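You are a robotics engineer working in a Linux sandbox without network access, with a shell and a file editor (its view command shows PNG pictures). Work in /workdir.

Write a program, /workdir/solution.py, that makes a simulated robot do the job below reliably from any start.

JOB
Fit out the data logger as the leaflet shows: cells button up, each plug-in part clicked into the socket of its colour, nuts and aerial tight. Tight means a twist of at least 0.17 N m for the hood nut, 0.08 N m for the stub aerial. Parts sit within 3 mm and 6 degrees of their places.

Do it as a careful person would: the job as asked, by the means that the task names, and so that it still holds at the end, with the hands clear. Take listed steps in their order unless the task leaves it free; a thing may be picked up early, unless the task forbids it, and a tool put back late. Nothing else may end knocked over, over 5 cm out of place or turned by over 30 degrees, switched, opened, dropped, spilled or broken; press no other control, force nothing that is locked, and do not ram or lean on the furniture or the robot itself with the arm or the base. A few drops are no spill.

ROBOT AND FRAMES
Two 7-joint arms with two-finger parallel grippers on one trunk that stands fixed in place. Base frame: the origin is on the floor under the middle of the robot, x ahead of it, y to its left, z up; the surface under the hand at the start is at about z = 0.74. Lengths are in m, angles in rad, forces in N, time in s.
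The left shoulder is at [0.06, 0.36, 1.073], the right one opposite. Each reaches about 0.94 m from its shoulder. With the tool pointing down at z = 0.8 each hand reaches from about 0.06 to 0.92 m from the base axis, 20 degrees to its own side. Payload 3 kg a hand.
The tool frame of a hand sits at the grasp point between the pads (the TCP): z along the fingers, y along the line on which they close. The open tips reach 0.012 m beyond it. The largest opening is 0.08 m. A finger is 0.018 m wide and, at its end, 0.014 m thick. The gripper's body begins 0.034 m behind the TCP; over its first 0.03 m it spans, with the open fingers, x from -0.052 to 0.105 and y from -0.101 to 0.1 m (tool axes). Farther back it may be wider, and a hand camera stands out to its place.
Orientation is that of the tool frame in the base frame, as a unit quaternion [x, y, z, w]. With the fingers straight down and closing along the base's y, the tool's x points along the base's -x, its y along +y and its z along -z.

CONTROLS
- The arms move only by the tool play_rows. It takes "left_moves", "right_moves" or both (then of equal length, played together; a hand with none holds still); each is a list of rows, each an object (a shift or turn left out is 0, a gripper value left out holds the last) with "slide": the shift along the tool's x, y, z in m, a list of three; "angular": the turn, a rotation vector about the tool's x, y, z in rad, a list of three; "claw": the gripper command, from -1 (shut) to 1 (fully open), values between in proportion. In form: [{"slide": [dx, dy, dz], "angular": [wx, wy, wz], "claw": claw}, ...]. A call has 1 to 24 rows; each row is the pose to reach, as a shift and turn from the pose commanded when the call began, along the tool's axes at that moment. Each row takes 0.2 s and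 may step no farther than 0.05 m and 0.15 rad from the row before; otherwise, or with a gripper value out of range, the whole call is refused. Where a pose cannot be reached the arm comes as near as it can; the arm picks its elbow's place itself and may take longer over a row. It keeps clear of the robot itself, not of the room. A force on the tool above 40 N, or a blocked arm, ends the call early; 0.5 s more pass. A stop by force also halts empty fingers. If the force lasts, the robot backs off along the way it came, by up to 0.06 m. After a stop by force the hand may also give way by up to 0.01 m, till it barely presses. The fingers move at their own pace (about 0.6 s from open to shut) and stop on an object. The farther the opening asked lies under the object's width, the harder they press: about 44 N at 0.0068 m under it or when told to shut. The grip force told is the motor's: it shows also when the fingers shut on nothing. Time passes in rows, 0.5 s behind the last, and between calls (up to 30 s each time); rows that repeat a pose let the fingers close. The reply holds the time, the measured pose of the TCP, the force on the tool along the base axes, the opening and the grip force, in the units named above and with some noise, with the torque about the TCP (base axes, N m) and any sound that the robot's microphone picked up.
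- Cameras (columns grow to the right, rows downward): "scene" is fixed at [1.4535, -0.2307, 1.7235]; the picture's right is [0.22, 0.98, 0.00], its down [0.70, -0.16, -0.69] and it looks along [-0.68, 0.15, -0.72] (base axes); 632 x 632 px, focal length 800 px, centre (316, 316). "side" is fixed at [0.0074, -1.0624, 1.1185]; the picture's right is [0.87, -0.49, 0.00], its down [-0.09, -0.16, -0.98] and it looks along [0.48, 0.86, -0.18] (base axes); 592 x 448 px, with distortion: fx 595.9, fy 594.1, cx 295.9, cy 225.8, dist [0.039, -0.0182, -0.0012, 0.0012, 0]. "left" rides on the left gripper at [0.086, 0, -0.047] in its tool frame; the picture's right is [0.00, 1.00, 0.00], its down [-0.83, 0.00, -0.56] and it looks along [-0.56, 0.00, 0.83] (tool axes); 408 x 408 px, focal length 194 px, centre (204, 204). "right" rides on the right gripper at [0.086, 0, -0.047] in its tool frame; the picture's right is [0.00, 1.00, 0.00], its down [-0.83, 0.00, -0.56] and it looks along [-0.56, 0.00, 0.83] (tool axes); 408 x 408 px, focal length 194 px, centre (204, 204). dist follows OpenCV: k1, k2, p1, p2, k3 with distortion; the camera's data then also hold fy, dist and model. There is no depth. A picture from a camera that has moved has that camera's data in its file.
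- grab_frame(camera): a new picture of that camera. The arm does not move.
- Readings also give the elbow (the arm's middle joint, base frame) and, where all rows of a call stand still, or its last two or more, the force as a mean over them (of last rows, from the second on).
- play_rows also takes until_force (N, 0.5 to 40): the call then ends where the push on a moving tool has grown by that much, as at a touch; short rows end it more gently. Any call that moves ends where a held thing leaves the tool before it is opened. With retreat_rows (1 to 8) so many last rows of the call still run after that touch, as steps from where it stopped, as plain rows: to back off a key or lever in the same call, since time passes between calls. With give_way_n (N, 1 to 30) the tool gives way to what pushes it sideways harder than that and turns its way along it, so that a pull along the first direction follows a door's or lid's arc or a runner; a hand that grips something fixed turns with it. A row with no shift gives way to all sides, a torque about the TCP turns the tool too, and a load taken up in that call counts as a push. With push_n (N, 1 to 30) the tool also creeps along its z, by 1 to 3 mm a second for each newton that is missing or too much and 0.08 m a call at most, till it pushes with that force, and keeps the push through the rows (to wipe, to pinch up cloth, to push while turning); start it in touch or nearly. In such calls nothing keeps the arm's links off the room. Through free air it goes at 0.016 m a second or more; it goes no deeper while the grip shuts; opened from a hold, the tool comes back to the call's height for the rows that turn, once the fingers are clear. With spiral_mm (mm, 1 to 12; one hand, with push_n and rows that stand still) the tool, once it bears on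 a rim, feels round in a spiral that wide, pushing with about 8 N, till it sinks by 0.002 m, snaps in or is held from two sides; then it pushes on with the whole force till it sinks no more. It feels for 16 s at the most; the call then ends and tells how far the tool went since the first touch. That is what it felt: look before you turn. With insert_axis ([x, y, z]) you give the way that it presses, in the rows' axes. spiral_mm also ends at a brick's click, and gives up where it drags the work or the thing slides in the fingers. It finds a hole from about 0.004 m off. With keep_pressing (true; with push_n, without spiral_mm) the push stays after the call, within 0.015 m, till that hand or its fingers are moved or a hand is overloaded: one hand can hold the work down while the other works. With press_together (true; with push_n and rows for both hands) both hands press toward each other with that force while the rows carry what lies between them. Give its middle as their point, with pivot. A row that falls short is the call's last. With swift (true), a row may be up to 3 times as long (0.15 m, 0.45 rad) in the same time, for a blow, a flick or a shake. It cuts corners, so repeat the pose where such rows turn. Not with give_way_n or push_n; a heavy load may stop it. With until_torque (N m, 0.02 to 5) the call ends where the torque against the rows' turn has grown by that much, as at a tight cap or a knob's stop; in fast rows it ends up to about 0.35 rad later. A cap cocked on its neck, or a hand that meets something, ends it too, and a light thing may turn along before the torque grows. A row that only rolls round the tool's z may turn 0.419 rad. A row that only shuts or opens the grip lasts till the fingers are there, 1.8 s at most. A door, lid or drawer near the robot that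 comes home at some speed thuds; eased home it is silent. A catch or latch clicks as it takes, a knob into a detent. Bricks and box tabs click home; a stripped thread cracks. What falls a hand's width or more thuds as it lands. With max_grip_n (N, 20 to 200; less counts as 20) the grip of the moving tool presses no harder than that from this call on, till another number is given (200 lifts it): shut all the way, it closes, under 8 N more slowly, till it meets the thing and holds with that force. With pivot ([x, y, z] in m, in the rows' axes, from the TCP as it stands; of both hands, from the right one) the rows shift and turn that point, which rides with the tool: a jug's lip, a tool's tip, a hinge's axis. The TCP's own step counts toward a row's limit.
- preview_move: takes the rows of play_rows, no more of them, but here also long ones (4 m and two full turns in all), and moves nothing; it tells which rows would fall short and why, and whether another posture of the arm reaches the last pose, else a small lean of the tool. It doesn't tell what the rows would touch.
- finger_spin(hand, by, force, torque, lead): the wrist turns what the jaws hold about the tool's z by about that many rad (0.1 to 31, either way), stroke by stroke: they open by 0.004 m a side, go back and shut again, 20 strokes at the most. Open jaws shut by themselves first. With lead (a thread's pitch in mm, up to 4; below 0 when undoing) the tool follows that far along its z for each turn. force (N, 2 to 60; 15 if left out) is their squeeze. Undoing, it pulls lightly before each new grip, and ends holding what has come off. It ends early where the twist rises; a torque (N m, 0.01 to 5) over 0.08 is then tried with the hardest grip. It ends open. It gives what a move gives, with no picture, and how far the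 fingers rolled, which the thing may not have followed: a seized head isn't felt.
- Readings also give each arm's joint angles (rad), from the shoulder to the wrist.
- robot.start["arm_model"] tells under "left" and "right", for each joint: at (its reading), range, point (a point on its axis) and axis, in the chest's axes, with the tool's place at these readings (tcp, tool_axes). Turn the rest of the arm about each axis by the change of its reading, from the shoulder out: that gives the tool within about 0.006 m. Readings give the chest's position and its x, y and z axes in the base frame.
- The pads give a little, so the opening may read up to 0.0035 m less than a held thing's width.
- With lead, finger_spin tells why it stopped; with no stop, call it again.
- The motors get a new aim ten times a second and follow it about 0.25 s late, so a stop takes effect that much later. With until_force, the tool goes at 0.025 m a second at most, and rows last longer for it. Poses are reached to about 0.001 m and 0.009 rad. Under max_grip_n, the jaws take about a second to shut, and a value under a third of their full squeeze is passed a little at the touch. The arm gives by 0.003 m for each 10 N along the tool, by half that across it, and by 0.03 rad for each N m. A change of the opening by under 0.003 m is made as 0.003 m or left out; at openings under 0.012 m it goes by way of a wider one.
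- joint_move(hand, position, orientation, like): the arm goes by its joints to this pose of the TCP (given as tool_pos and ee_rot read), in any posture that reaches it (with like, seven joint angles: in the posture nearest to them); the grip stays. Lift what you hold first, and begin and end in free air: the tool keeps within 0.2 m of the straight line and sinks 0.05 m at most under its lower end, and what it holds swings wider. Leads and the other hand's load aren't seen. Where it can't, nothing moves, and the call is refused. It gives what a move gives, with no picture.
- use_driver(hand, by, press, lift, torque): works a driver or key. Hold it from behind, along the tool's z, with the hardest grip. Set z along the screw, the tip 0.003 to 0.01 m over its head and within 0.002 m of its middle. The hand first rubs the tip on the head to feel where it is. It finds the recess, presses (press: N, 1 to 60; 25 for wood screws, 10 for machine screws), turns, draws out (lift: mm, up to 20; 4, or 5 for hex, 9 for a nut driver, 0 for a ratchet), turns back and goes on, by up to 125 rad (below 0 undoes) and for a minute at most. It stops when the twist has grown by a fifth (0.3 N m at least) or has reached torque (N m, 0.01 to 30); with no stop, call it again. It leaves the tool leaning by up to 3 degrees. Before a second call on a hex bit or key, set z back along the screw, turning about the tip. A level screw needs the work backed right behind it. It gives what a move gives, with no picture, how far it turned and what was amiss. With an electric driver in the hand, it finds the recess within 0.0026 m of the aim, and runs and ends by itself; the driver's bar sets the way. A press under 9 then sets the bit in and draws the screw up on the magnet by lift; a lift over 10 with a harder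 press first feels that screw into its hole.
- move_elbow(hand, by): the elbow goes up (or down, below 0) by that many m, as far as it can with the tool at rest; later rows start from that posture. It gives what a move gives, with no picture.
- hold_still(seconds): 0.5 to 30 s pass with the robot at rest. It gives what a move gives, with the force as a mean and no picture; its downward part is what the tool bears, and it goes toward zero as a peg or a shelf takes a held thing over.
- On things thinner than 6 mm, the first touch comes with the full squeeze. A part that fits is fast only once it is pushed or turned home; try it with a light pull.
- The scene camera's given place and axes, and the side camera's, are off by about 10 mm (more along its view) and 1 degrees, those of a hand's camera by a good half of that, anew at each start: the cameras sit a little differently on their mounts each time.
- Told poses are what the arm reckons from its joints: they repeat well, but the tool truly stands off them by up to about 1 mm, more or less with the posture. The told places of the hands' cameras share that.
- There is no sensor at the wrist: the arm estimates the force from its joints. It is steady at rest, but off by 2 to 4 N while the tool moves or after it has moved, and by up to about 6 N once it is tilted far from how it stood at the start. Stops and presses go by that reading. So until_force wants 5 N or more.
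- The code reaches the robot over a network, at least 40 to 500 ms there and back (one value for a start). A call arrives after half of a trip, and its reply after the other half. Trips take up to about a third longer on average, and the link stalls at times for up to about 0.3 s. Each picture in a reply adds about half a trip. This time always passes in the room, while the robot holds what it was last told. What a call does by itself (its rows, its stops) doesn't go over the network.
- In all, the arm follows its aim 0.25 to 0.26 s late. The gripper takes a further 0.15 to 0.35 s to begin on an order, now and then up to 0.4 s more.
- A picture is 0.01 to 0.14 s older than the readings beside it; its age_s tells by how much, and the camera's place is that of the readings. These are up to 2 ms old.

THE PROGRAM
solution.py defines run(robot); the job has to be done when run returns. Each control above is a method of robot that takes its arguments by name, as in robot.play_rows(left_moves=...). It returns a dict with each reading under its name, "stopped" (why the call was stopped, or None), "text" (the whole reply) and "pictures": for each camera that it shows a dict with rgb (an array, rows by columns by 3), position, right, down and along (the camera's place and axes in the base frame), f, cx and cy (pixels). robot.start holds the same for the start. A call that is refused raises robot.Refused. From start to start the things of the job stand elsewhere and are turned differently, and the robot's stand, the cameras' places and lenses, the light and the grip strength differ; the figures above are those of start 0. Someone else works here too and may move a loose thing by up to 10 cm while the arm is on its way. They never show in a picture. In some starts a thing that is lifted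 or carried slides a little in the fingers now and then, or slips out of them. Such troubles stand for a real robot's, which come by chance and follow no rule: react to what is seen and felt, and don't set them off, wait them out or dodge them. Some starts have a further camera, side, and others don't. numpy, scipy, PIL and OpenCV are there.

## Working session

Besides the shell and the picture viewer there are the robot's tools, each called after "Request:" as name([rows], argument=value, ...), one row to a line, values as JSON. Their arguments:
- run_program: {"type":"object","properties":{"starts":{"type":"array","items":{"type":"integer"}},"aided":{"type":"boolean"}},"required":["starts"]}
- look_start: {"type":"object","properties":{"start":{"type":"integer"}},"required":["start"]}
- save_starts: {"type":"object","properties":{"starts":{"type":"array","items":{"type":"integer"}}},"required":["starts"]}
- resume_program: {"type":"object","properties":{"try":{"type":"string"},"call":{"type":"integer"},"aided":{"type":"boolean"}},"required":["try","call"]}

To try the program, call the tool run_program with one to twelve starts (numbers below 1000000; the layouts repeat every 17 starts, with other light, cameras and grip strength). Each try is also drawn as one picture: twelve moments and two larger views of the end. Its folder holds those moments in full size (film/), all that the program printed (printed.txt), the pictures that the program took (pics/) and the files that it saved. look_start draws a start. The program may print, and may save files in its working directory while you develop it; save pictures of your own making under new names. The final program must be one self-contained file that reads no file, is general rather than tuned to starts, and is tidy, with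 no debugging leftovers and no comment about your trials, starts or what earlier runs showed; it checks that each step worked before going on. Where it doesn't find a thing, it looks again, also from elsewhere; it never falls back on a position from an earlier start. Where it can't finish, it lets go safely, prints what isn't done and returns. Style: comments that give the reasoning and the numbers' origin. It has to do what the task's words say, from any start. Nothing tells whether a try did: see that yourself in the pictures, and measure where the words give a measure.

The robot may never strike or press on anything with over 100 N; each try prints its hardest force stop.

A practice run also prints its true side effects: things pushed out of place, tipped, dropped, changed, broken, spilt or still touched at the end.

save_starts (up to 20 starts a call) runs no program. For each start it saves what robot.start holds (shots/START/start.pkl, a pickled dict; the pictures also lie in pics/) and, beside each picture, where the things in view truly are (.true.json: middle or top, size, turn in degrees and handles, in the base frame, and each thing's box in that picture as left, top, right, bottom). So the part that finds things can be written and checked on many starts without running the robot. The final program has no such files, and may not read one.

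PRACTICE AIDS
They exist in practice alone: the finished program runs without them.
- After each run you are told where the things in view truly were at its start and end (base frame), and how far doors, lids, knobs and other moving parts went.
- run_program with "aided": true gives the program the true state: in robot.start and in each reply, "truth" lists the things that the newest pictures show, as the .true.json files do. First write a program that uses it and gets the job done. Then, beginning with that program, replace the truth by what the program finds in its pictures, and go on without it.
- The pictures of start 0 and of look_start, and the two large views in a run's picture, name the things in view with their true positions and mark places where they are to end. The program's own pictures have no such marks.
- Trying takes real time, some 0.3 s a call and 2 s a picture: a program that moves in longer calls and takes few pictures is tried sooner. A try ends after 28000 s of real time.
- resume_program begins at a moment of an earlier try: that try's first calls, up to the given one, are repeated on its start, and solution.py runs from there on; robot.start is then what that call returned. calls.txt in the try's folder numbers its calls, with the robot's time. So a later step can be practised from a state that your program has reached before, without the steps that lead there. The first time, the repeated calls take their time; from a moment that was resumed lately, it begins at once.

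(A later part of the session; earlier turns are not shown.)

View /workdir/v/a.png

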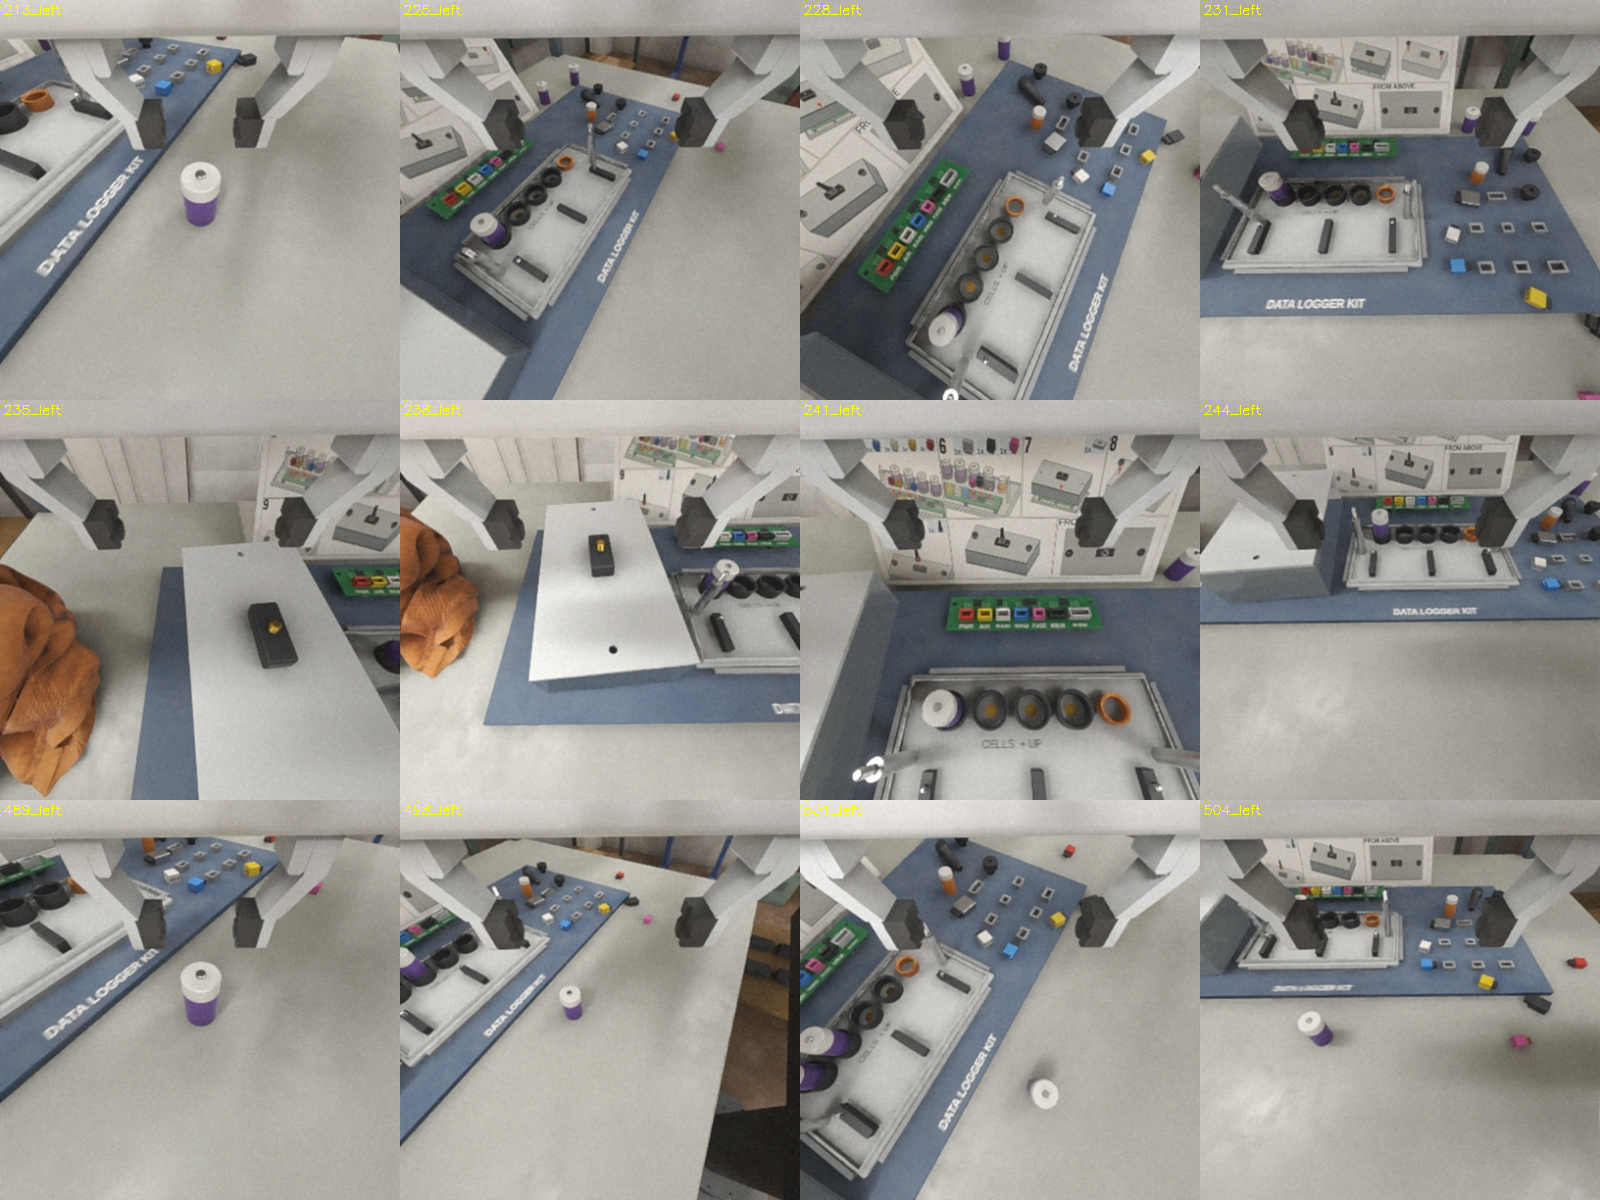

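```bash
cd /workdir; ls runs | sed 's/_start.*//' | uniq -c | tr '\n' ';'; echo; ls runs/*/log.txt | wc -l; grep -E "" runs/028_start112/log.txt | head -50 | cut -c1-200; cat devwrap.py | head -120
```

```text
      1 002;      1 003;      1 004;      1 005;      1 006;      1 007;      1 008;      6 009;      2 010;      1 011;      3 012;      1 013;      3 014;      6 015;      8 016;      2 017;      8 018;      8 019;      8 020;      8 021;      8 022;      8 023;      1 024;      1 025;      1 026;      1 027;      8 028;      1 029;      8 030;      1 032;      1 033;      8 034;
61
[  17.9 c14 p5]   calibrate left 4 [  4.6   1.9 -15.4  -5.7  -3.1   8.5] [660.3  90.4 750.9]
[  38.2 c27 p9]   calibrate right 4 [ 3.7 -0.5 -1.1  4.  -3.4 20.7] [659.8  90.1 749.9]
[  81.5 c59 p19]   found 17 of 17 in 18 views
[  81.5 c59 p19]       hood [685.3 322.4 750.8] q 0.50 ERR [0.1 0.4 0. ] tilt 0/0
[  81.5 c59 p19]       circuit board [807.3  89.8 762.4] q 0.52 ERR [ 0.3 -0.2 -0. ] tilt 0/0
[  81.5 c59 p19]       cell [736.2 -69.4 775.3] q 0.55 ERR [ 0.2 -0.4  0.3] tilt 0/0
[  81.5 c59 p19]       cell [800.9 -49.  776.1] q 0.49 ERR [-0.1 -0.   1.1] tilt 0/0
[  81.5 c59 p19]       cell [ 873.5 -165.4  766. ] q 0.40 ERR [-0.5 -0.4  1. ] tilt 0/0
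[  81.5 c59 p19]       cell [ 842.9 -313.   752. ] q 0.51 ERR [-1.1 -1.  -1. ] tilt 90/90
[  81.5 c59 p19]       desiccant canister [ 772.2 -244.9  767.8] q 0.52 ERR [-0.8  0.1 -0.4] tilt 0/0
[  81.5 c59 p19]       blue plug [ 615.3 -117.5  755.9] q 0.45 ERR [ 0.3 -0.5 -0.1] tilt 90/90
[  81.5 c59 p19]       fuse [557.8 -87.5 756.3] q 0.45 ERR [-0.2  0.5  0.3] tilt 90/90
[  81.5 c59 p19]       red plug [ 517.1 -278.7  746.6] q 0.44 ERR [-0.9  0.3  0.6] tilt 90/90
[  81.5 c59 p19]       yellow plug [ 539.8 -165.1  756. ] q 0.35 ERR [-0.2 -0.1  0. ] tilt 90/90
[  81.5 c59 p19]       aerial [ 692.1 -210.5  759.1] q 0.46
[  81.5 c59 p19]       nut [ 731.7 -181.2  760.1] q 0.47 ERR [-0.3 -0.2  0. ] tilt 0/0
[  81.5 c59 p19]       nut [ 713.6 -264.5  759.8] q 0.52 ERR [-0.4  0.5 -0.3] tilt 0/0
[  81.5 c59 p19]       memory module [ 610.3 -281.1  745.5] q 0.30 ERR [-0.7 -0.1 -0.5] tilt 90/90
[  81.5 c59 p19]       radio module [ 679.9 -118.9  756. ] q 0.36 ERR [-1.1  0.1 -0. ] tilt 90/90
[  81.5 c59 p19]       white plug [ 639.9 -120.2  763.1] q 0.24 ERR [-0.1 -0.2  0.1] tilt 0/0
[ 122.1 c68 p22]   inspect 3 memory module [ 610.6 -281.1  744.8] q 0.50 ERR [-0.4 -0.1 -1.2] tilt 90/90 moved 0.7
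[ 133.6 c77 p25]   inspect 3 white plug [ 639.5 -119.8  763.2] q 0.32 ERR [-0.5  0.2  0.2] tilt 0/0 moved 0.5
[ 133.6 c77 p25]   survey missing []
[ 133.6 c77 p25] STEP cell 1 cpu 69
[ 155.4 c86 p28]   inspect 3 cell [ 843.8 -312.2  751.6] q 0.54 ERR [-0.2 -0.2 -1.4] tilt 90/90 moved 1.3
[ 155.4 c86 p28]   pick cell right give cost 3.1/0.6 yaw -98 lean 15 w 26/35 at [ 844.6 -306.5  756.9]
[ 161.4 c90 p29]    track cell moved [-0.3 -0.6 -0.2  0.   0.  -0.3] q 0.45  ERR [-0.5 -0.8 -1.6] tilt 90/90
[ 187.7 c104 p31]    track cell moved [-1.2 -0.   0.2 -0.1  0.2  0.4] q 0.31  ERR [-0.3  1.5  0.9] tilt 38/38
[ 187.7 c104 p31]    track cell moved [-0.9  0.   0.1 -0.1  0.7  0.4] q 0.32  ERR [-0.4  1.2  0.9] tilt 39/38
[ 198.1 c110 p31]   handed over w 0.0247
[ 207.3 c115 p32]    track cell moved [-1.3  0.1  0.5  0.   0.1  0. ] q -0.02  ERR [-9.4  9.8 -0.6] tilt 0/42
[ 207.3 c115 p32]    track cell moved [ -1.1   0.1  -2.9   0.  -25.    0. ] q 0.09  ERR [-9.5  9.9  2.8] tilt 25/42
[ 211.2 c117 p32]    call play_rows {'until_force': 8} -> stopped in row 8 (left hand): the force on the tool changed by as much as was asked; the commanded pose now lies on the row's line, as far alo
[ 217.5 c119 p32]   push: before [ 0.6  0.3 10.5] after [-4.   0.6 -6.2] 
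[ 217.5 c119 p32]   inserted True [-3.4  0.9 -6.2]
[ 220.9 c123 p33]    track cell moved [-0.9 -4.  -2.1  2.7  0.5 -0. ] q 0.27  ERR [-15.2  13.7  -2.6] tilt 3/67
[ 231.8 c133 p36]    track cell moved [-2.1 -1.8  0.5  0.6 -0.2 -0. ] q 0.06  ERR [-16.5  15.9   0.1] tilt 1/67
[ 231.8 c133 p36] TROUBLE in confirm : the cell is not in its place
[ 231.8 c133 p36] PRINTED cell 1: the cell is not in its place
[ 243.0 c142 p39]   found 1 of 1 in 3 views
[ 243.0 c142 p39]   + cell [710.8 153.3 785.3] q 0.30 ERR [-0.2  0.3  0.3] tilt 66/67
[ 253.6 c151 p42]   inspect 3 cell [710.8 153.5 785.2] q 0.31 ERR [-0.2  0.5  0.2] tilt 66/67 moved 0.2
[ 253.6 c151 p42] STEP cell 1 cpu 82
[ 263.6 c160 p45]   inspect 3 cell [712.2 152.2 776. ] q 0.19 ERR [ 1.2 -0.8 -9. ] tilt 90/67 moved 9.3
[ 263.6 c160 p45]   pick cell left free cost 11.7/3.5 yaw -125 lean 22 w 49/54 at [711.9 148.4 787.4]
[ 276.4 c164 p46]    track cell moved [-0.5 -2.8  0.1  0.   0.   6.7] q 0.47  ERR [ 0.7 -3.6 -8.9] tilt 90/67
[ 290.8 c173 p47]    track cell moved [-1.4  0.1 -1.6  0.2 -0.  -0.2] q 0.26  ERR [-4.2  4.6 -4.9] tilt 90/75
[ 290.8 c173 p47]    track cell moved [-1.2  0.1 -1.6  0.1 -5.5 -0.1] q 0.22  ERR [-4.   4.5 -4.9] tilt 90/75
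[ 295.5 c175 p47]    call play_rows {'until_force': 8} -> stopped in row 11 (left hand): the force on the tool changed by as much as was asked; the commanded pose now lies on the row's line, as far al
[ 297.6 c177 p47]   parked cell [470.   59.7 753.4] q 0.22 ERR [ -3.    3.7 -35.6] tilt 90/75


# ================= development harness (not part of the final program)
import pickle, time as _time, traceback, os
np.set_printoptions(precision=1, suppress=True, linewidth=200)
class _D: robot=None; truth=None; log=None; calls=0; job=None; pics=0; t=0; rec=[]
def L(*a): print(f'[{_D.t:6.1f} c{_D.calls} p{_D.pics}]',*a,file=_D.log,flush=True)
_KN={'lithium cell':CELL,'desiccant canister':CANISTER,'blade fuse':MODULES[2],'memory module':MODULES[1],'radio module':MODULES[0],'hood nut':NUT,'circuit board':BOARD,'logger hood':HOOD}
def _err(p):
    if not _D.truth or not hasattr(p,'kind'): return ''
    c=[t for t in _D.truth if _KN.get(t['name']) is p.kind or (t['name']=='terminal plug' and p.kind in PLUGS)]
    if not c: return ''
    mid=carry(p.pose,p.shape.middle); t=min(c,key=lambda t:np.linalg.norm(t['centre']-mid))
    return f" ERR {(mid-t['centre'])*1000} tilt {angle_between(p.pose[:3,2],Z)/DEG:.0f}/{t['tilt']}"
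def _d6(d): return np.r_[d[:3]*1000,d[3:]/DEG]
class _Proxy:
    def __init__(s,r): s._r=r; s.start=r.start; s.Refused=r.Refused
    def __getattr__(s,n):
        f=getattr(s._r,n)
        def g(**k):
            _D.calls+=1
            try: r=f(**k)
            except s._r.Refused as e: L('REFUSED',n,str(e)[:300]); L('   args',k); pickle.dump((n,str(e)),_D.recf); raise
            rr={a:b for a,b in r.items() if a not in('pictures',)}
            if n=='grab_frame':
                _D.pics+=1; _D.truth=r.get('truth')
                rr['pictures']={c:{**p,'rgb':cv2.imencode('.png',np.asarray(p['rgb']))[1]} for c,p in r['pictures'].items() if c==k['camera']}
            else: _D.t=r['time_s']
            _D.rec.append((n,rr)); pickle.dump((n,rr),_D.recf); _D.recf.flush()
            extra=[l for l in r['text'].split('\n') if any(w in l for w in('heard','went since','rolled','felt','short','note'))]
            opts={a:b for a,b in k.items() if not a.endswith('_moves') and a not in('seconds','camera','max_grip_n','insert_axis','position','orientation','like')}
            if r['stopped'] or extra or (opts and list(opts) not in(['until_force'],['hand'])):
                h=k.get('hand') or ('left' if 'left_moves' in k else 'right')
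                L('   call',n,opts,'->',r['stopped'],extra,np.array(r[h+'_tool_pos'])*1000,'F',r[h+'_contact_force'],'w',r[h+'_width'])
            return r
        return g
def _wrap(cls,name,after=None,before=None):
    f=getattr(cls,name)
    def g(self,*a,**k):
        pre=before(self,*a,**k) if before else None
        try: r=f(self,*a,**k)
        except Trouble as e:
            if not getattr(e,'seen',0): e.seen=1; L('TROUBLE in',name,':',e)
            raise
        if after: after(self,r,pre,*a,**k)
        return r
    setattr(cls,name,g)
def _pl(p):
    if p.arm is None: return 'NONE'
    g=p.grasp; l,y=lean_and_yaw(g.pose)
    return f'{g.part.name} {p.arm.name} {p.role} cost {p.cost:.1f}/{g.cost:.1f} yaw {y/DEG:.0f} lean {np.linalg.norm(l)/DEG:.0f} w {g.width*1000:.0f}/{g.opening*1000:.0f} at {g.pose[:3,3]*1000}'
def _pp(p): return f'{p.name} {p.place*1000} q {getattr(p,"quality",0):.2f}{_err(p)}'
_wrap(Search,'track',lambda s,r,pre,p,sh,tu,axes=np.eye(3):L('   track',p.name,'moved',_d6(np.kron(np.eye(2),axes).T@difference(p.pose,pre)),f'q {p.quality:.2f}',_err(p)),lambda s,p,*a,**k:p.pose)
_wrap(Workshop,'inspect',lambda s,r,pre,p:L('  inspect',len(r),_pp(p),'moved',round(distance(pre,p.pose)*1000,1)),lambda s,p:p.pose)
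_wrap(Workshop,'survey',lambda s,r,pre,*a:pre and L('  survey missing',[k.name for k in s.missing()]),lambda s,*a:s.missing())
_wrap(Search,'find',lambda s,r,pre,k,m,reach,ph=None:ph is not None and [L('  found',len(r),'of',len(k),'in',len(s.views),'views')]+[L('     ' if len(k)>5 else '  +',_pp(p)) for p in r])
_wrap(Workshop,'calibrate',lambda s,r,pre,a:L('  calibrate',a.name,len(r),difference(a.mount,a.told_mount)*1000,s.base.place*1000))
_wrap(Job,'pick',None,lambda s,a,g,v:L('  pick',_pl(_D.plans.get(id(g)))))
_D.plans={}
_wrap(Job,'plan',lambda s,r,pre,*a:_D.plans.__setitem__(id(r.grasp),r))
_wrap(Job,'hand_over',lambda s,r,pre,*a:L('  handed over w',r.width))
_wrap(Job,'park',lambda s,r,pre,a:L('  parked',_pp(s.loose[-1])))
_wrap(Arm,'push',lambda a,r,pre,g,f:L('  push: before',pre,'after',(a.pose-g)[:3,3]*1000,'click' if a.rig.clicks>_D.clicks else ''),lambda a,g,f:(a.pose-g)[:3,3]*1000)
_wrap(Job,'insert',lambda s,r,pre,a,st,g:L('  inserted',r,(a.pose-g)[:3,3]*1000),lambda s,a,st,g:setattr(_D,'clicks',s.rig.clicks))
_wrap(Job,'confirm',lambda s,r,pre,st:L('  FITTED',st.name))
for _n in('fit','tighten','fetch','drive_home','recheck'): _wrap(Job,_n)
_wrap(Job,'press_corner',lambda s,r,pre,e:L('  hood corner',e,round(r*1000,1)))
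_wrap(Job,'press_hood',lambda s,r,pre:L('  hood home',r))
_wrap(Arm,'jiggle',lambda a,r,pre:L('  jiggle moved',(a.pose-pre)[:3,3]*1000),lambda a:a.pose)
for _n in('travel','seek_gone'): _wrap(Workshop,_n)
_KINDS=[s.kind for s in STEPS]; _D.clicks=0
def _snap(j):
    L('STEP',j.todo[0].name,f'cpu {_time.process_time():.0f}'); _D.job=j
    if j.seating: return
    st=dict(base=j.base.pose,loose=[(_KINDS.index(p.kind),p.pose,p.moves) for p in j.loose],fitted=[(_KINDS.index(p.kind),p.pose,0) for p in j.fitted],steps=[STEPS.index(p.step) for p in j.fitted],
            arms=[{k:v for k,v in a.__dict__.items() if k not in('rig','held')} for a in j.arms],calls=_D.calls,reading={k:v for k,v in j.rig.reading.items() if k!='pictures'})
    pickle.dump(st,open(f'state{_D.calls:04}.pkl','wb'))
_wrap(Job,'advance',None,_snap)
def _restore(robot,st):
    j=Job.__new__(Job); j.rig=Rig.__new__(Rig); j.rig.robot=robot; j.rig.reading=st['reading']; j.arms=j.rig.arms=[Arm.__new__(Arm) for _ in range(2)]
    for a,d in zip(j.arms,st['arms']): a.__dict__.update(d); a.rig=j.rig; a.held=None
    j.base=Thing(BASE,st['base']); j.doubted=j.seating=None; j.gone=[]; j.phantoms=[]; j.failures=[]; j.rig.clicks=0
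    def mk(i,p,m): q=Part(_KINDS[i],p); q.moves=m; return q
    j.loose=[mk(*x) for x in st['loose']]; j.fitted=[mk(*x) for x in st['fitted']]; j.jolted=False
    for p,i in zip(j.fitted,st.get('steps',range(17))): p.step=STEPS[i]
    return j
import builtins as _b
def print(*a,**k):
    _b.print(*a,**k)
    if 'file' not in k: L('PRINTED',*a)
# development: lets go of a carried part on purpose, to practise the recovery. drops.json: {start: {step name: share of the last swing}}
_D.drops={}; _D.aiming=False
_aim=Job.aim
def _aim2(self,arm,step):
    _D.aiming=step.name
    try: return _aim(self,arm,step)
    finally: _D.aiming=None
Job.aim=_aim2
_swing=Arm.swing_to
def _swing2(self,goal):
    if self.held and _D.aiming in _D.drops:
        t=_D.drops.pop(_D.aiming); q=self.solve(self.pose)
        q=self.read('joint angles') if q is None else q
        _swing(self,self.forward(q+t*(self.solve(goal)-q))[0]); L('  TEST DROP',self.held.name,self.pose[:3,3]*1000)
        self.rig.robot.play_rows(**{self.name+'_moves':[{'claw':min(1,2*(self.width+0.008)/WIDEST-1)},{},{}]})
        self.play([{'claw':-1}])
    _swing(self,goal)
Arm.swing_to=_swing2
_ch=Job.check_hold
def _ch2(self,arm,views,also=()):
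    if also and arm.held.kind in (CELL,CANISTER) and _D.drops.get('handover',0)>0:
        _D.drops['handover']-=1; L('  TEST DROP',arm.held.name,arm.pose[:3,3]*1000)
        self.rig.robot.play_rows(**{arm.name+'_moves':[{'claw':min(1,2*(arm.width+0.008)/WIDEST-1)},{},{}]})
        arm.play([{'claw':-1}])
    return _ch(self,arm,views,also)
Job.check_hold=_ch2
_run=run
def run(robot):
    import json,re
    _D.log=open('log.txt','w'); _D.recf=open('rec.pkl','wb')
```

```bash
cd /workdir; for r in runs/020_* runs/028_*; do echo "== $r: $(grep -E 'pick (cell|desiccant)|left the fingers|FITTED cell' $r/log.txt | grep -v PRINTED | sed -E 's/.*pick (cell|desiccant canister) (left|right) ([a-z]+) cost ([0-9.]+).* lean ([0-9]+) .*/\1:\2:\3:\5/; s/.*FITTED.*/|/; s/.*the (.*) has left the fingers/SLIP(\1)/; s/desiccant canister/can/; s/cell://;s/right/R/;s/left/L/' | tr '\n' ' ')"; done; echo; for r in runs/020_* runs/028_*; do grep -B6 -E 'FITTED cell' $r/log.txt | grep -E "push: before" | sed -E 's/.*push: //' ; done | head -40; grep -n "CELL = \|CELL=" -A12 src/c_kit.py
```

```text
== runs/020_start51: L:fit:0 | R:fit:0 | R:fit:0 | R:free:15 R:give:0 | can:R:fit:0 SLIP(memory module) SLIP(aerial) 
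== runs/020_start56: R:fit:0 | R:fit:0 | R:fit:0 | R:move:15 L:fit:0 | can:R:fit:0 SLIP(radio module) 
== runs/020_start58: R:fit:0 | R:fit:0 | R:fit:0 | R:give:0 | can:R:give:0 SLIP(can) can:L:give:0 
== runs/020_start60: R:fit:0 | R:fit:0 | R:fit:0 | R:fit:0 | can:R:give:0 
== runs/020_start62: R:fit:0 | R:fit:0 | R:fit:0 | R:move:15 L:fit:0 | can:R:fit:0 SLIP(blue plug) 
== runs/020_start63: R:move:0 L:fit:0 | R:move:15 L:fit:0 | R:move:15 SLIP(cell) R:move:15 L:fit:0 | R:move:15 R:give:0 | can:R:fit:0 
== runs/020_start64: R:fit:0 | R:fit:0 | R:fit:0 | R:move:15 L:fit:0 | can:R:fit:0 SLIP(hood) 
== runs/020_start66: R:move:0 SLIP(cell) R:give:0 | R:move:0 L:fit:0 | R:move:15 L:fit:0 | R:move:40 L:give:0 | can:R:give:0 SLIP(memory module) SLIP(aerial) 
== runs/028_start108: R:fit:0 | R:fit:0 | R:move:15 SLIP(cell) R:move:0 R:give:0 | R:move:15 SLIP(cell) L:give:0 | can:R:fit:0 
== runs/028_start112: R:give:15 L:free:22 R:give:0 | R:move:0 L:fit:0 | R:move:15 L:fit:0 | R:move:15 L:fit:0 | can:R:fit:0 
== runs/028_start125: R:fit:0 | R:fit:0 | R:move:15 L:fit:0 | R:move:15 L:fit:0 | can:R:fit:0 
== runs/028_start126: R:fit:0 | R:fit:0 | R:fit:0 | R:give:0 | can:R:give:0 SLIP(nut) 
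== runs/028_start127: R:fit:0 | R:fit:0 | R:fit:0 | R:give:0 | can:R:fit:0 
== runs/028_start128: R:fit:0 | R:fit:0 | R:fit:0 | R:fit:0 | can:R:give:0 can:R:give:15 
== runs/028_start129: R:give:15 SLIP(cell) L:move:0 R:give:0 | R:move:0 L:fit:0 | R:move:15 L:fit:0 | R:move:15 L:fit:0 | can:R:fit:0 SLIP(yellow plug) 
== runs/028_start130: R:fit:0 SLIP(cell) R:fit:0 | R:fit:0 | R:move:15 L:fit:0 | R:move:0 R:give:0 | can:R:fit:0 SLIP(radio module) 

before [ 0.2 -0.3 -0.2] after [ 1.5 -0.8 -0.1] 
before [-0.   0.1  0.3] after [1.6 1.1 0.4] 
before [0.3 0.2 0.4] after [0.6 0.5 0.4] 
before [ 0.4 -0.1 -0.1] after [ 1.3 -1.4 -0.2] 
before [-0.   0.3 -0.1] after [0.3 0.4 0.2] 
before [-0. -0.  0.] after [1.  0.8 0.2] 
before [ 0.3 -0.1  0.2] after [1.1 0.5 0.3] 
before [0.2 0.1 0. ] after [ 0.6 -0.9 -0.1] 
before [-0.2 -0.3 -0.4] after [ 1.1  0.6 -0.3] 
before [ 0.1  0.1 -0. ] after [ 1.3  1.4 -0.1] 
before [0.1 0.1 0.2] after [0.9 0.6 0. ] 
before [0.3 0.1 0.1] after [ 0.7 -0.7  0.1] 
before [ 0.1 -0.1 -0.2] after [ 1.   1.1 -0.7] 
before [ 0.3  0.  -0. ] after [ 0.3  1.1 -0.4] 
before [ 0.3 -0.   0.1] after [ 1.1  1.2 -0. ] 
before [-0.  -0.  -0.2] after [ 1.7  1.8 -0.2] 
before [-0.1 -0.1 -0.2] after [ 1.2  1.3 -0.4] 
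before [-0.3  0.1 -0.2] after [ 1.7  0.2 -0.3] 
before [-0.1 -0.2 -0.5] after [ 1.8  2.1 -0.1] 
before [0.1 0.  0. ] after [-0.1  0.2  0. ] 
before [ 0.1 -0.4  0.1] after [ 1.7 -0.9  0.2] 
before [-0.   0.2 -0.3] after [ 1.2 -1.1 -0.4] 
before [ 0.3  0.3 -0. ] after [ 1.  -0.4 -0. ] 
before [ 0.1 -0.1  0.5] after [ 0.2 -0.4  0.4] 
before [ 0.2  0.1 -0.1] after [ 0.3  0.1 -0.1] 
before [0.1 0.2 0.3] after [ 1.3  1.1 -0. ] 
before [ 0.  -0.   0.5] after [1.6 1.6 0. ] 
before [ 0.   0.  -0.2] after [ 0.2 -0.9 -0.5] 
before [ 0.2 -0.6  0.5] after [ 0.5 -0.2  0.2] 
before [ 0.  -0.2  0. ] after [ 1.2 -1.  -0.2] 
before [-0.2  0.   0.4] after [ 2.  -1.9  0.2] 
before [0.1 0.2 0.2] after [0.5 0.8 0.3] 
before [-0.  -0.1  0.1] after [0.3 0.2 0.2] 
before [ 0.2  0.1 -0. ] after [-0.1  0.3 -0.2] 
before [ 0.2  0.3 -0.1] after [ 0.5  0.1 -0.1] 
before [-0.1 -0.1  0.3] after [0.1 0.  0.1] 
before [ 0.2 -0.   0.4] after [0.3 0.5 0.3] 
before [ 0.5 -0.1  0.4] after [ 0.3  0.4 -0.1] 
before [ 0.3 -0.   0.1] after [ 0.1  0.2 -0.1] 
before [-0.1 -0.1 -0. ] after [ 0.3  0.  -0.1] 
128:CELL = Kind("cell", [rod(26, (-25, 10.3), "purple"), rod(26, (10.3, 21.5), "white"),
129-                     rod(24, (21.5, 22.5), "white", foot=26), rod(8, (22.5, 25), "silver")],
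130-            [station(21, (26,))], station(3, (26,)),
131-            [station(0, (26, 0, 50)), station(12, (26,)), station(-12, (26,))], rests=(ON_FACE, ON_HEAD))
132-CANISTER = Kind("desiccant canister", [rod(19.8, (-18, 9.7), "orange"), rod(20, (9.7, 17.6), "white")],
133-                [station(17, (20,))], station(0, (20,)),
134-                [station(0, (20, 0, 36)), station(8, (20,))], rests=(ON_FACE, ON_HEAD))
135-NUT = Kind("nut", [rod(14.6, (-10, -1), "black"), rod(25, (-1, 9.8), "black"),
136-                   rod(6, (9, 9.8), "black", mark=True)],
137-           [station(10, (24,))], station(-2.5, (14.5,)),
138-           [station(4.5, (24,)), station(0, (0, 0, 20))], rests=(ON_FACE, ON_HEAD))
139-AERIAL = Kind("aerial", [rod(23, (-33, -19.5), "black"), rod(16, (-19.5, -16.5), "black", foot=23),
140-                         rod(11.8, (-16.5, 31), "black", foot=16),
```

```bash
cd /workdir; cat src/c_kit.py | sed -n 1,161p; sed -n 120,150p devwrap.py
```

```text
# ---------------------------------------------------------------- the kit and the hand
# All sizes are in mm, measured in close-up pictures. The kit's frame lies on the mat under the
# middle of the base, x toward the leaflet. A part's z is its axis, upward when it is fitted.

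CUPS = [(36, y) for y in (80, 40, 0, -40)]
RING = (36, -80)
STUDS = [(0, 111), (0, -111)]
MAT_THICKNESS = 10 * MM
TABLE_Z = 0.74   # "about", by the task; the fit of the base may move it a little

BASE = Shape(
    [box(144, 260, (0, 8), "white", plain=True)]
    + [box(14, 262, (0, 14), "white", (x, 0), plain=True) for x in (-73, 73)]
    + [box(160, 14, (0, 14), "white", (0, y), plain=True) for y in (-131, 131)]
    + [rod(33.8, (8, 22.8), "black", at) for at in CUPS]
    + [rod(27, (22, 22.8), "black", at, mark=True) for at in CUPS]
    + [rod(27.5, (8, 19), "orange", RING), rod(20.6, (18, 19), "orange", RING, mark=True)]
    + [box(47.6, 9.6, (8, 19.2), "black", (-32, y)) for y in (-91, 0, 91)]
    + [rod(4, (19, 25), "silver", (-18, y), plain=True) for y in (-91, 91)]
    + [rod(12, (8, 69), "silver", at) for at in STUDS]
    + [rod(5.8, (69, 85.5), "silver", at) for at in STUDS], spacing=5 * MM)

# Empty holders for the plug-in parts.
HOLDERS = Shape([box(12.5, length, (0, 9), "silver", at) for at, length in (
    ((-75, -210), 17.4), ((-75, -255), 17.4), ((-75, -300), 20.4), ((-20, -210), 17.4),
    ((-20, -255), 14.4), ((-20, -300), 17.4), ((35, -255), 26.4))])
# The two bars on which the board lies at first.
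RACK = Shape([box(44, 12, (0, 12), "silver", (147, y), plain=True) for y in (-60, 60)])
MAT = box(318, 718, (-10, 0), "mat", (35.5, 0))
# The table without its outermost centimetre, as its edge would pass for a part's.
TABLE = box(706, 1220, (-40, -10), "table", (-23, 80))
# The leaflet leans back by 30 degrees; slabs stand in for its slope.
LEAFLET = Shape([box(200, 430, (-10, top), "white", (313 + 0.577 * below, 0), plain=True)
                 for below, top in itertools.pairwise([*range(-10, 90, 4), *range(90, 271, 20)])])
# Other things lie on the table beyond the hood, so the hands keep 10 cm above it there.
ASIDE = box(810, 300, (-10, 90), "table", (-5, 550))
# So they do above the bench to the table's right, and they keep off the posts of the shelf.
SURROUNDINGS = Shape([ASIDE, box(700, 500, (-10, 190), "table", (-655, -865)),
                      *(box(70, 70, (-10, 700), "table", (375, y)) for y in (-535, 675))])
# The shelf hangs 0.68 m above the table, and the wrist reaches up to 0.29 m above the TCP.
HIGHEST = TABLE_Z + 0.68 - 0.29 - 0.03

# Each socket's place along the board and its length, from the board's middle.
SOCKETS = {"red": (72, 17.4), "yellow": (49, 17.4), "white": (26, 17.4), "blue": (3, 17.4),
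           "pink": (-19, 14.4), "black": (-42, 20.2), "silver": (-70, 26.3)}
SOCKET_X, SOCKET_TOP = -6, 11.2
CHIPS = [(-55.5, 12), (-9.5, 20), (30, 8), (60, 12)]
FINGER_REACH, FINGER_HALF = 12 * MM, 9 * MM


@lru_cache(maxsize=None)
def hand_shape(opening):
    """The hand in its tool frame, at an opening given in whole tenths of a millimetre."""
    solids = [box(42, 202, (-112, -34), "white", plain=True)]
    for side in (-1, 1):
        face = opening / 20
        solids += [box(18, 9, (-5, 10.3), "black", (0, side * (face + 4.7))),
                   box(18, 5, (-6, 12), "white", (0, side * (face + 11.6)), plain=True),
                   box(18, 6, (-24, -6), "white", (0, side * (face + 11.2)), foot=(22, 10),
                       foot_at=(0, side * (face + 21)), plain=True),
                   box(22, 16, (-34, -24), "white", (0, side * (face + 18)), plain=True)]
    return Shape(solids)


# What its own camera can't see of the hand: a cable box, the camera, its bracket and the wrist.
HAND_BACK = Shape([box(26, 32, (-82, -45), "black", (-40, 0), plain=True),
                   box(38, 28, (-84, -45), "black", (95, 0), plain=True),
                   box(60, 12, (-98, -66), "black", (50, 0), plain=True),
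                   box(96, 96, (-160, -112), "white", plain=True)])


class Kind:
    """A sort of loose part.

    Each of grips, foot and waists is a point of the part with the widths there along its x, y and
    z (0 where the pads may not close that way). A grip is where the TCP holds it to fit it. The
    foot is as far as a hand may cover it that passes it to the other. Waists will do to move it.
    It is recognised by its sign, which lies perch above the ground. Its first solid is its body.
    """

    def __init__(self, name, solids, grips, foot=None, waists=None, rests=(), spacing=3 * MM,
                 sign=None, perch=0):
        self.name, self.shape = name, Shape(solids, spacing)
        self.sign, self.perch = Shape(sign) if sign else self.shape, perch * MM
        self.colour, self.body = (sign or solids)[0].colour, Shape(solids[:1], spacing)
        self.is_round = all(solid.smooth for solid in solids)
        self.is_large = self.shape.radius > 50 * MM
        self.is_pale = self.colour in ("white", "silver")
        self.holds = {role: np.array(stations) * MM for role, stations in
                      dict(fit=grips, give=[foot] if foot else [], move=waists or grips).items()}
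        self.rests = [np.eye(3)] + [turn(np.array(rest) * DEG) for rest in rests]

    def resembles(self, other):
        """Whether a small part of another kind may be taken for this one."""
        return (other is not self and not (self.is_large or other.is_large)
                and (other.colour == self.colour or other.is_pale and self.is_pale))

    def lean(self, up):
        """The angle from the nearest way of lying still, given "up" in the part's own axes."""
        if self.is_round:
            return np.min([abs(np.arccos(np.clip(up[..., 2], -1, 1)) - np.arccos(rest[2, 2]))
                           for rest in self.rests], 0)
        return np.arccos(np.clip(np.max([abs(up @ rest[2]) for rest in self.rests], 0), -1, 1))


def station(z, widths, at=(0, 0)):
    return (*at, z), (*widths, 0, 0)[:3]


def plug_in(name, colour, width, length, tongue="black"):
    """A plug or module: a body 12 mm thick on a tongue."""
    shoulder = TONGUE - length / 2
    solids = [box(width - 0.3, 11.6, (shoulder, length / 2), colour),
              box(width - 5, 6, (-length / 2, shoulder), tongue)]
    # The fingertips, 12 mm beyond the TCP, stay 3 mm above the socket.
    return Kind(name, solids, [station(shoulder + 15, (0, 12))], station(shoulder - 1.5, (width - 5, 6)),
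                [station(TONGUE / 2, (width, 12)), station(0, (0, 0, length))],
                rests=(ON_FACE, ON_SIDE, ON_HEAD))


TONGUE = 8.4
ON_FACE, ON_SIDE, ON_HEAD = (90, 0, 0), (0, 90, 0), (180, 0, 0)
PLUGS = [plug_in(f"{colour} plug", colour, 16, 25) for colour in ("blue", "white", "yellow", "red")]
MODULES = [plug_in("radio module", "silver", 25, 36), plug_in("memory module", "black", 19, 32),
           plug_in("fuse", "pink", 13, 22, tongue="gold")]
CELL = Kind("cell", [rod(26, (-25, 10.3), "purple"), rod(26, (10.3, 21.5), "white"),
                     rod(24, (21.5, 22.5), "white", foot=26), rod(8, (22.5, 25), "silver")],
            [station(21, (26,))], station(3, (26,)),
            [station(0, (26, 0, 50)), station(12, (26,)), station(-12, (26,))], rests=(ON_FACE, ON_HEAD))
CANISTER = Kind("desiccant canister", [rod(19.8, (-18, 9.7), "orange"), rod(20, (9.7, 17.6), "white")],
                [station(17, (20,))], station(0, (20,)),
                [station(0, (20, 0, 36)), station(8, (20,))], rests=(ON_FACE, ON_HEAD))
NUT = Kind("nut", [rod(14.6, (-10, -1), "black"), rod(25, (-1, 9.8), "black"),
                   rod(6, (9, 9.8), "black", mark=True)],
           [station(10, (24,))], station(-2.5, (14.5,)),
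           [station(4.5, (24,)), station(0, (0, 0, 20))], rests=(ON_FACE, ON_HEAD))
AERIAL = Kind("aerial", [rod(23, (-33, -19.5), "black"), rod(16, (-19.5, -16.5), "black", foot=23),
                         rod(11.8, (-16.5, 31), "black", foot=16),
                         rod(6, (31, 34), "black", foot=11.8, plain=True)],
              [station(19, (13,))], station(2.5, (15.5,)),
              [station(-5, (15.5,)), station(8, (14,)), station(-26, (23,)), station(0.5, (0, 0, 67))],
              rests=(ON_FACE, (96, 0, 0)))
# The board is held by any of its sockets.
BOARD = Kind("circuit board",
             [box(50.4, 194, (0, 2), "green")]
             + [box(12.5, length, (2, SOCKET_TOP), colour, (SOCKET_X, y))
                for colour, (y, length) in SOCKETS.items()]
             + [box(10, length, (2, 2.3), "black", (15, y), plain=True) for y, length in CHIPS]
             + [rod(5.7, (1, 2), "black", (14, y), mark=True) for y in (-91, 91)],
             [station(16, (12.5,), (SOCKET_X, y)) for y, _ in SOCKETS.values()], spacing=4 * MM)
# The hood is held by the block on it and known by that and the white round it, as its walls
# are see-through and make poor edges.
HOOD_BLOCK = [box(24, 54.3, (65, 82.4), "black"), rod(7.5, (82.4, 92.4), "gold")]
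HOOD = Kind("hood",
            [box(144, 260, (64, 65), "white", plain=True), box(144, 260, (0, 64), "clear", plain=True),
             box(144, 260, (64, 65), "white", mark=True)]
            + HOOD_BLOCK + [rod(7.8, (64, 65), "black", at, mark=True) for at in STUDS],
            [station(79.5, (25,))], spacing=6 * MM, perch=64,
            sign=HOOD_BLOCK + [box(48, 78, (64, 65), "white", plain=True)])
    _D.log=open('log.txt','w'); _D.recf=open('rec.pkl','wb')
    pickle.dump({k:v for k,v in robot.start.items()},_D.recf)
    n=re.findall(r'start(\d+)',os.getcwd())[-1]
    if os.path.exists('/workdir/drops.json'): _D.drops=json.load(open('/workdir/drops.json')).get(n,{})
    robot=_Proxy(robot)
    try:
        if robot.start.get('time_s',1)>0:
            st=pickle.load(open('/workdir/resume.pkl','rb')); _D.calls=st['calls']; j=_restore(robot,st)
            j.rig.call('hold_still',seconds=0.5)
            if os.path.exists('/workdir/hook.py'): exec(open('/workdir/hook.py').read(),dict(globals(),j=j))
            else:
                try:
                    while j.todo: j.persist(j.advance)
                except Trouble as e: print('gave up',e)
                j.clear_hands()
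        else: _run(robot)
    except BaseException:
        L(traceback.format_exc()); print('CRASH',traceback.format_exc()[-300:])
    L('END',f'cpu {_time.process_time():.0f}')
```

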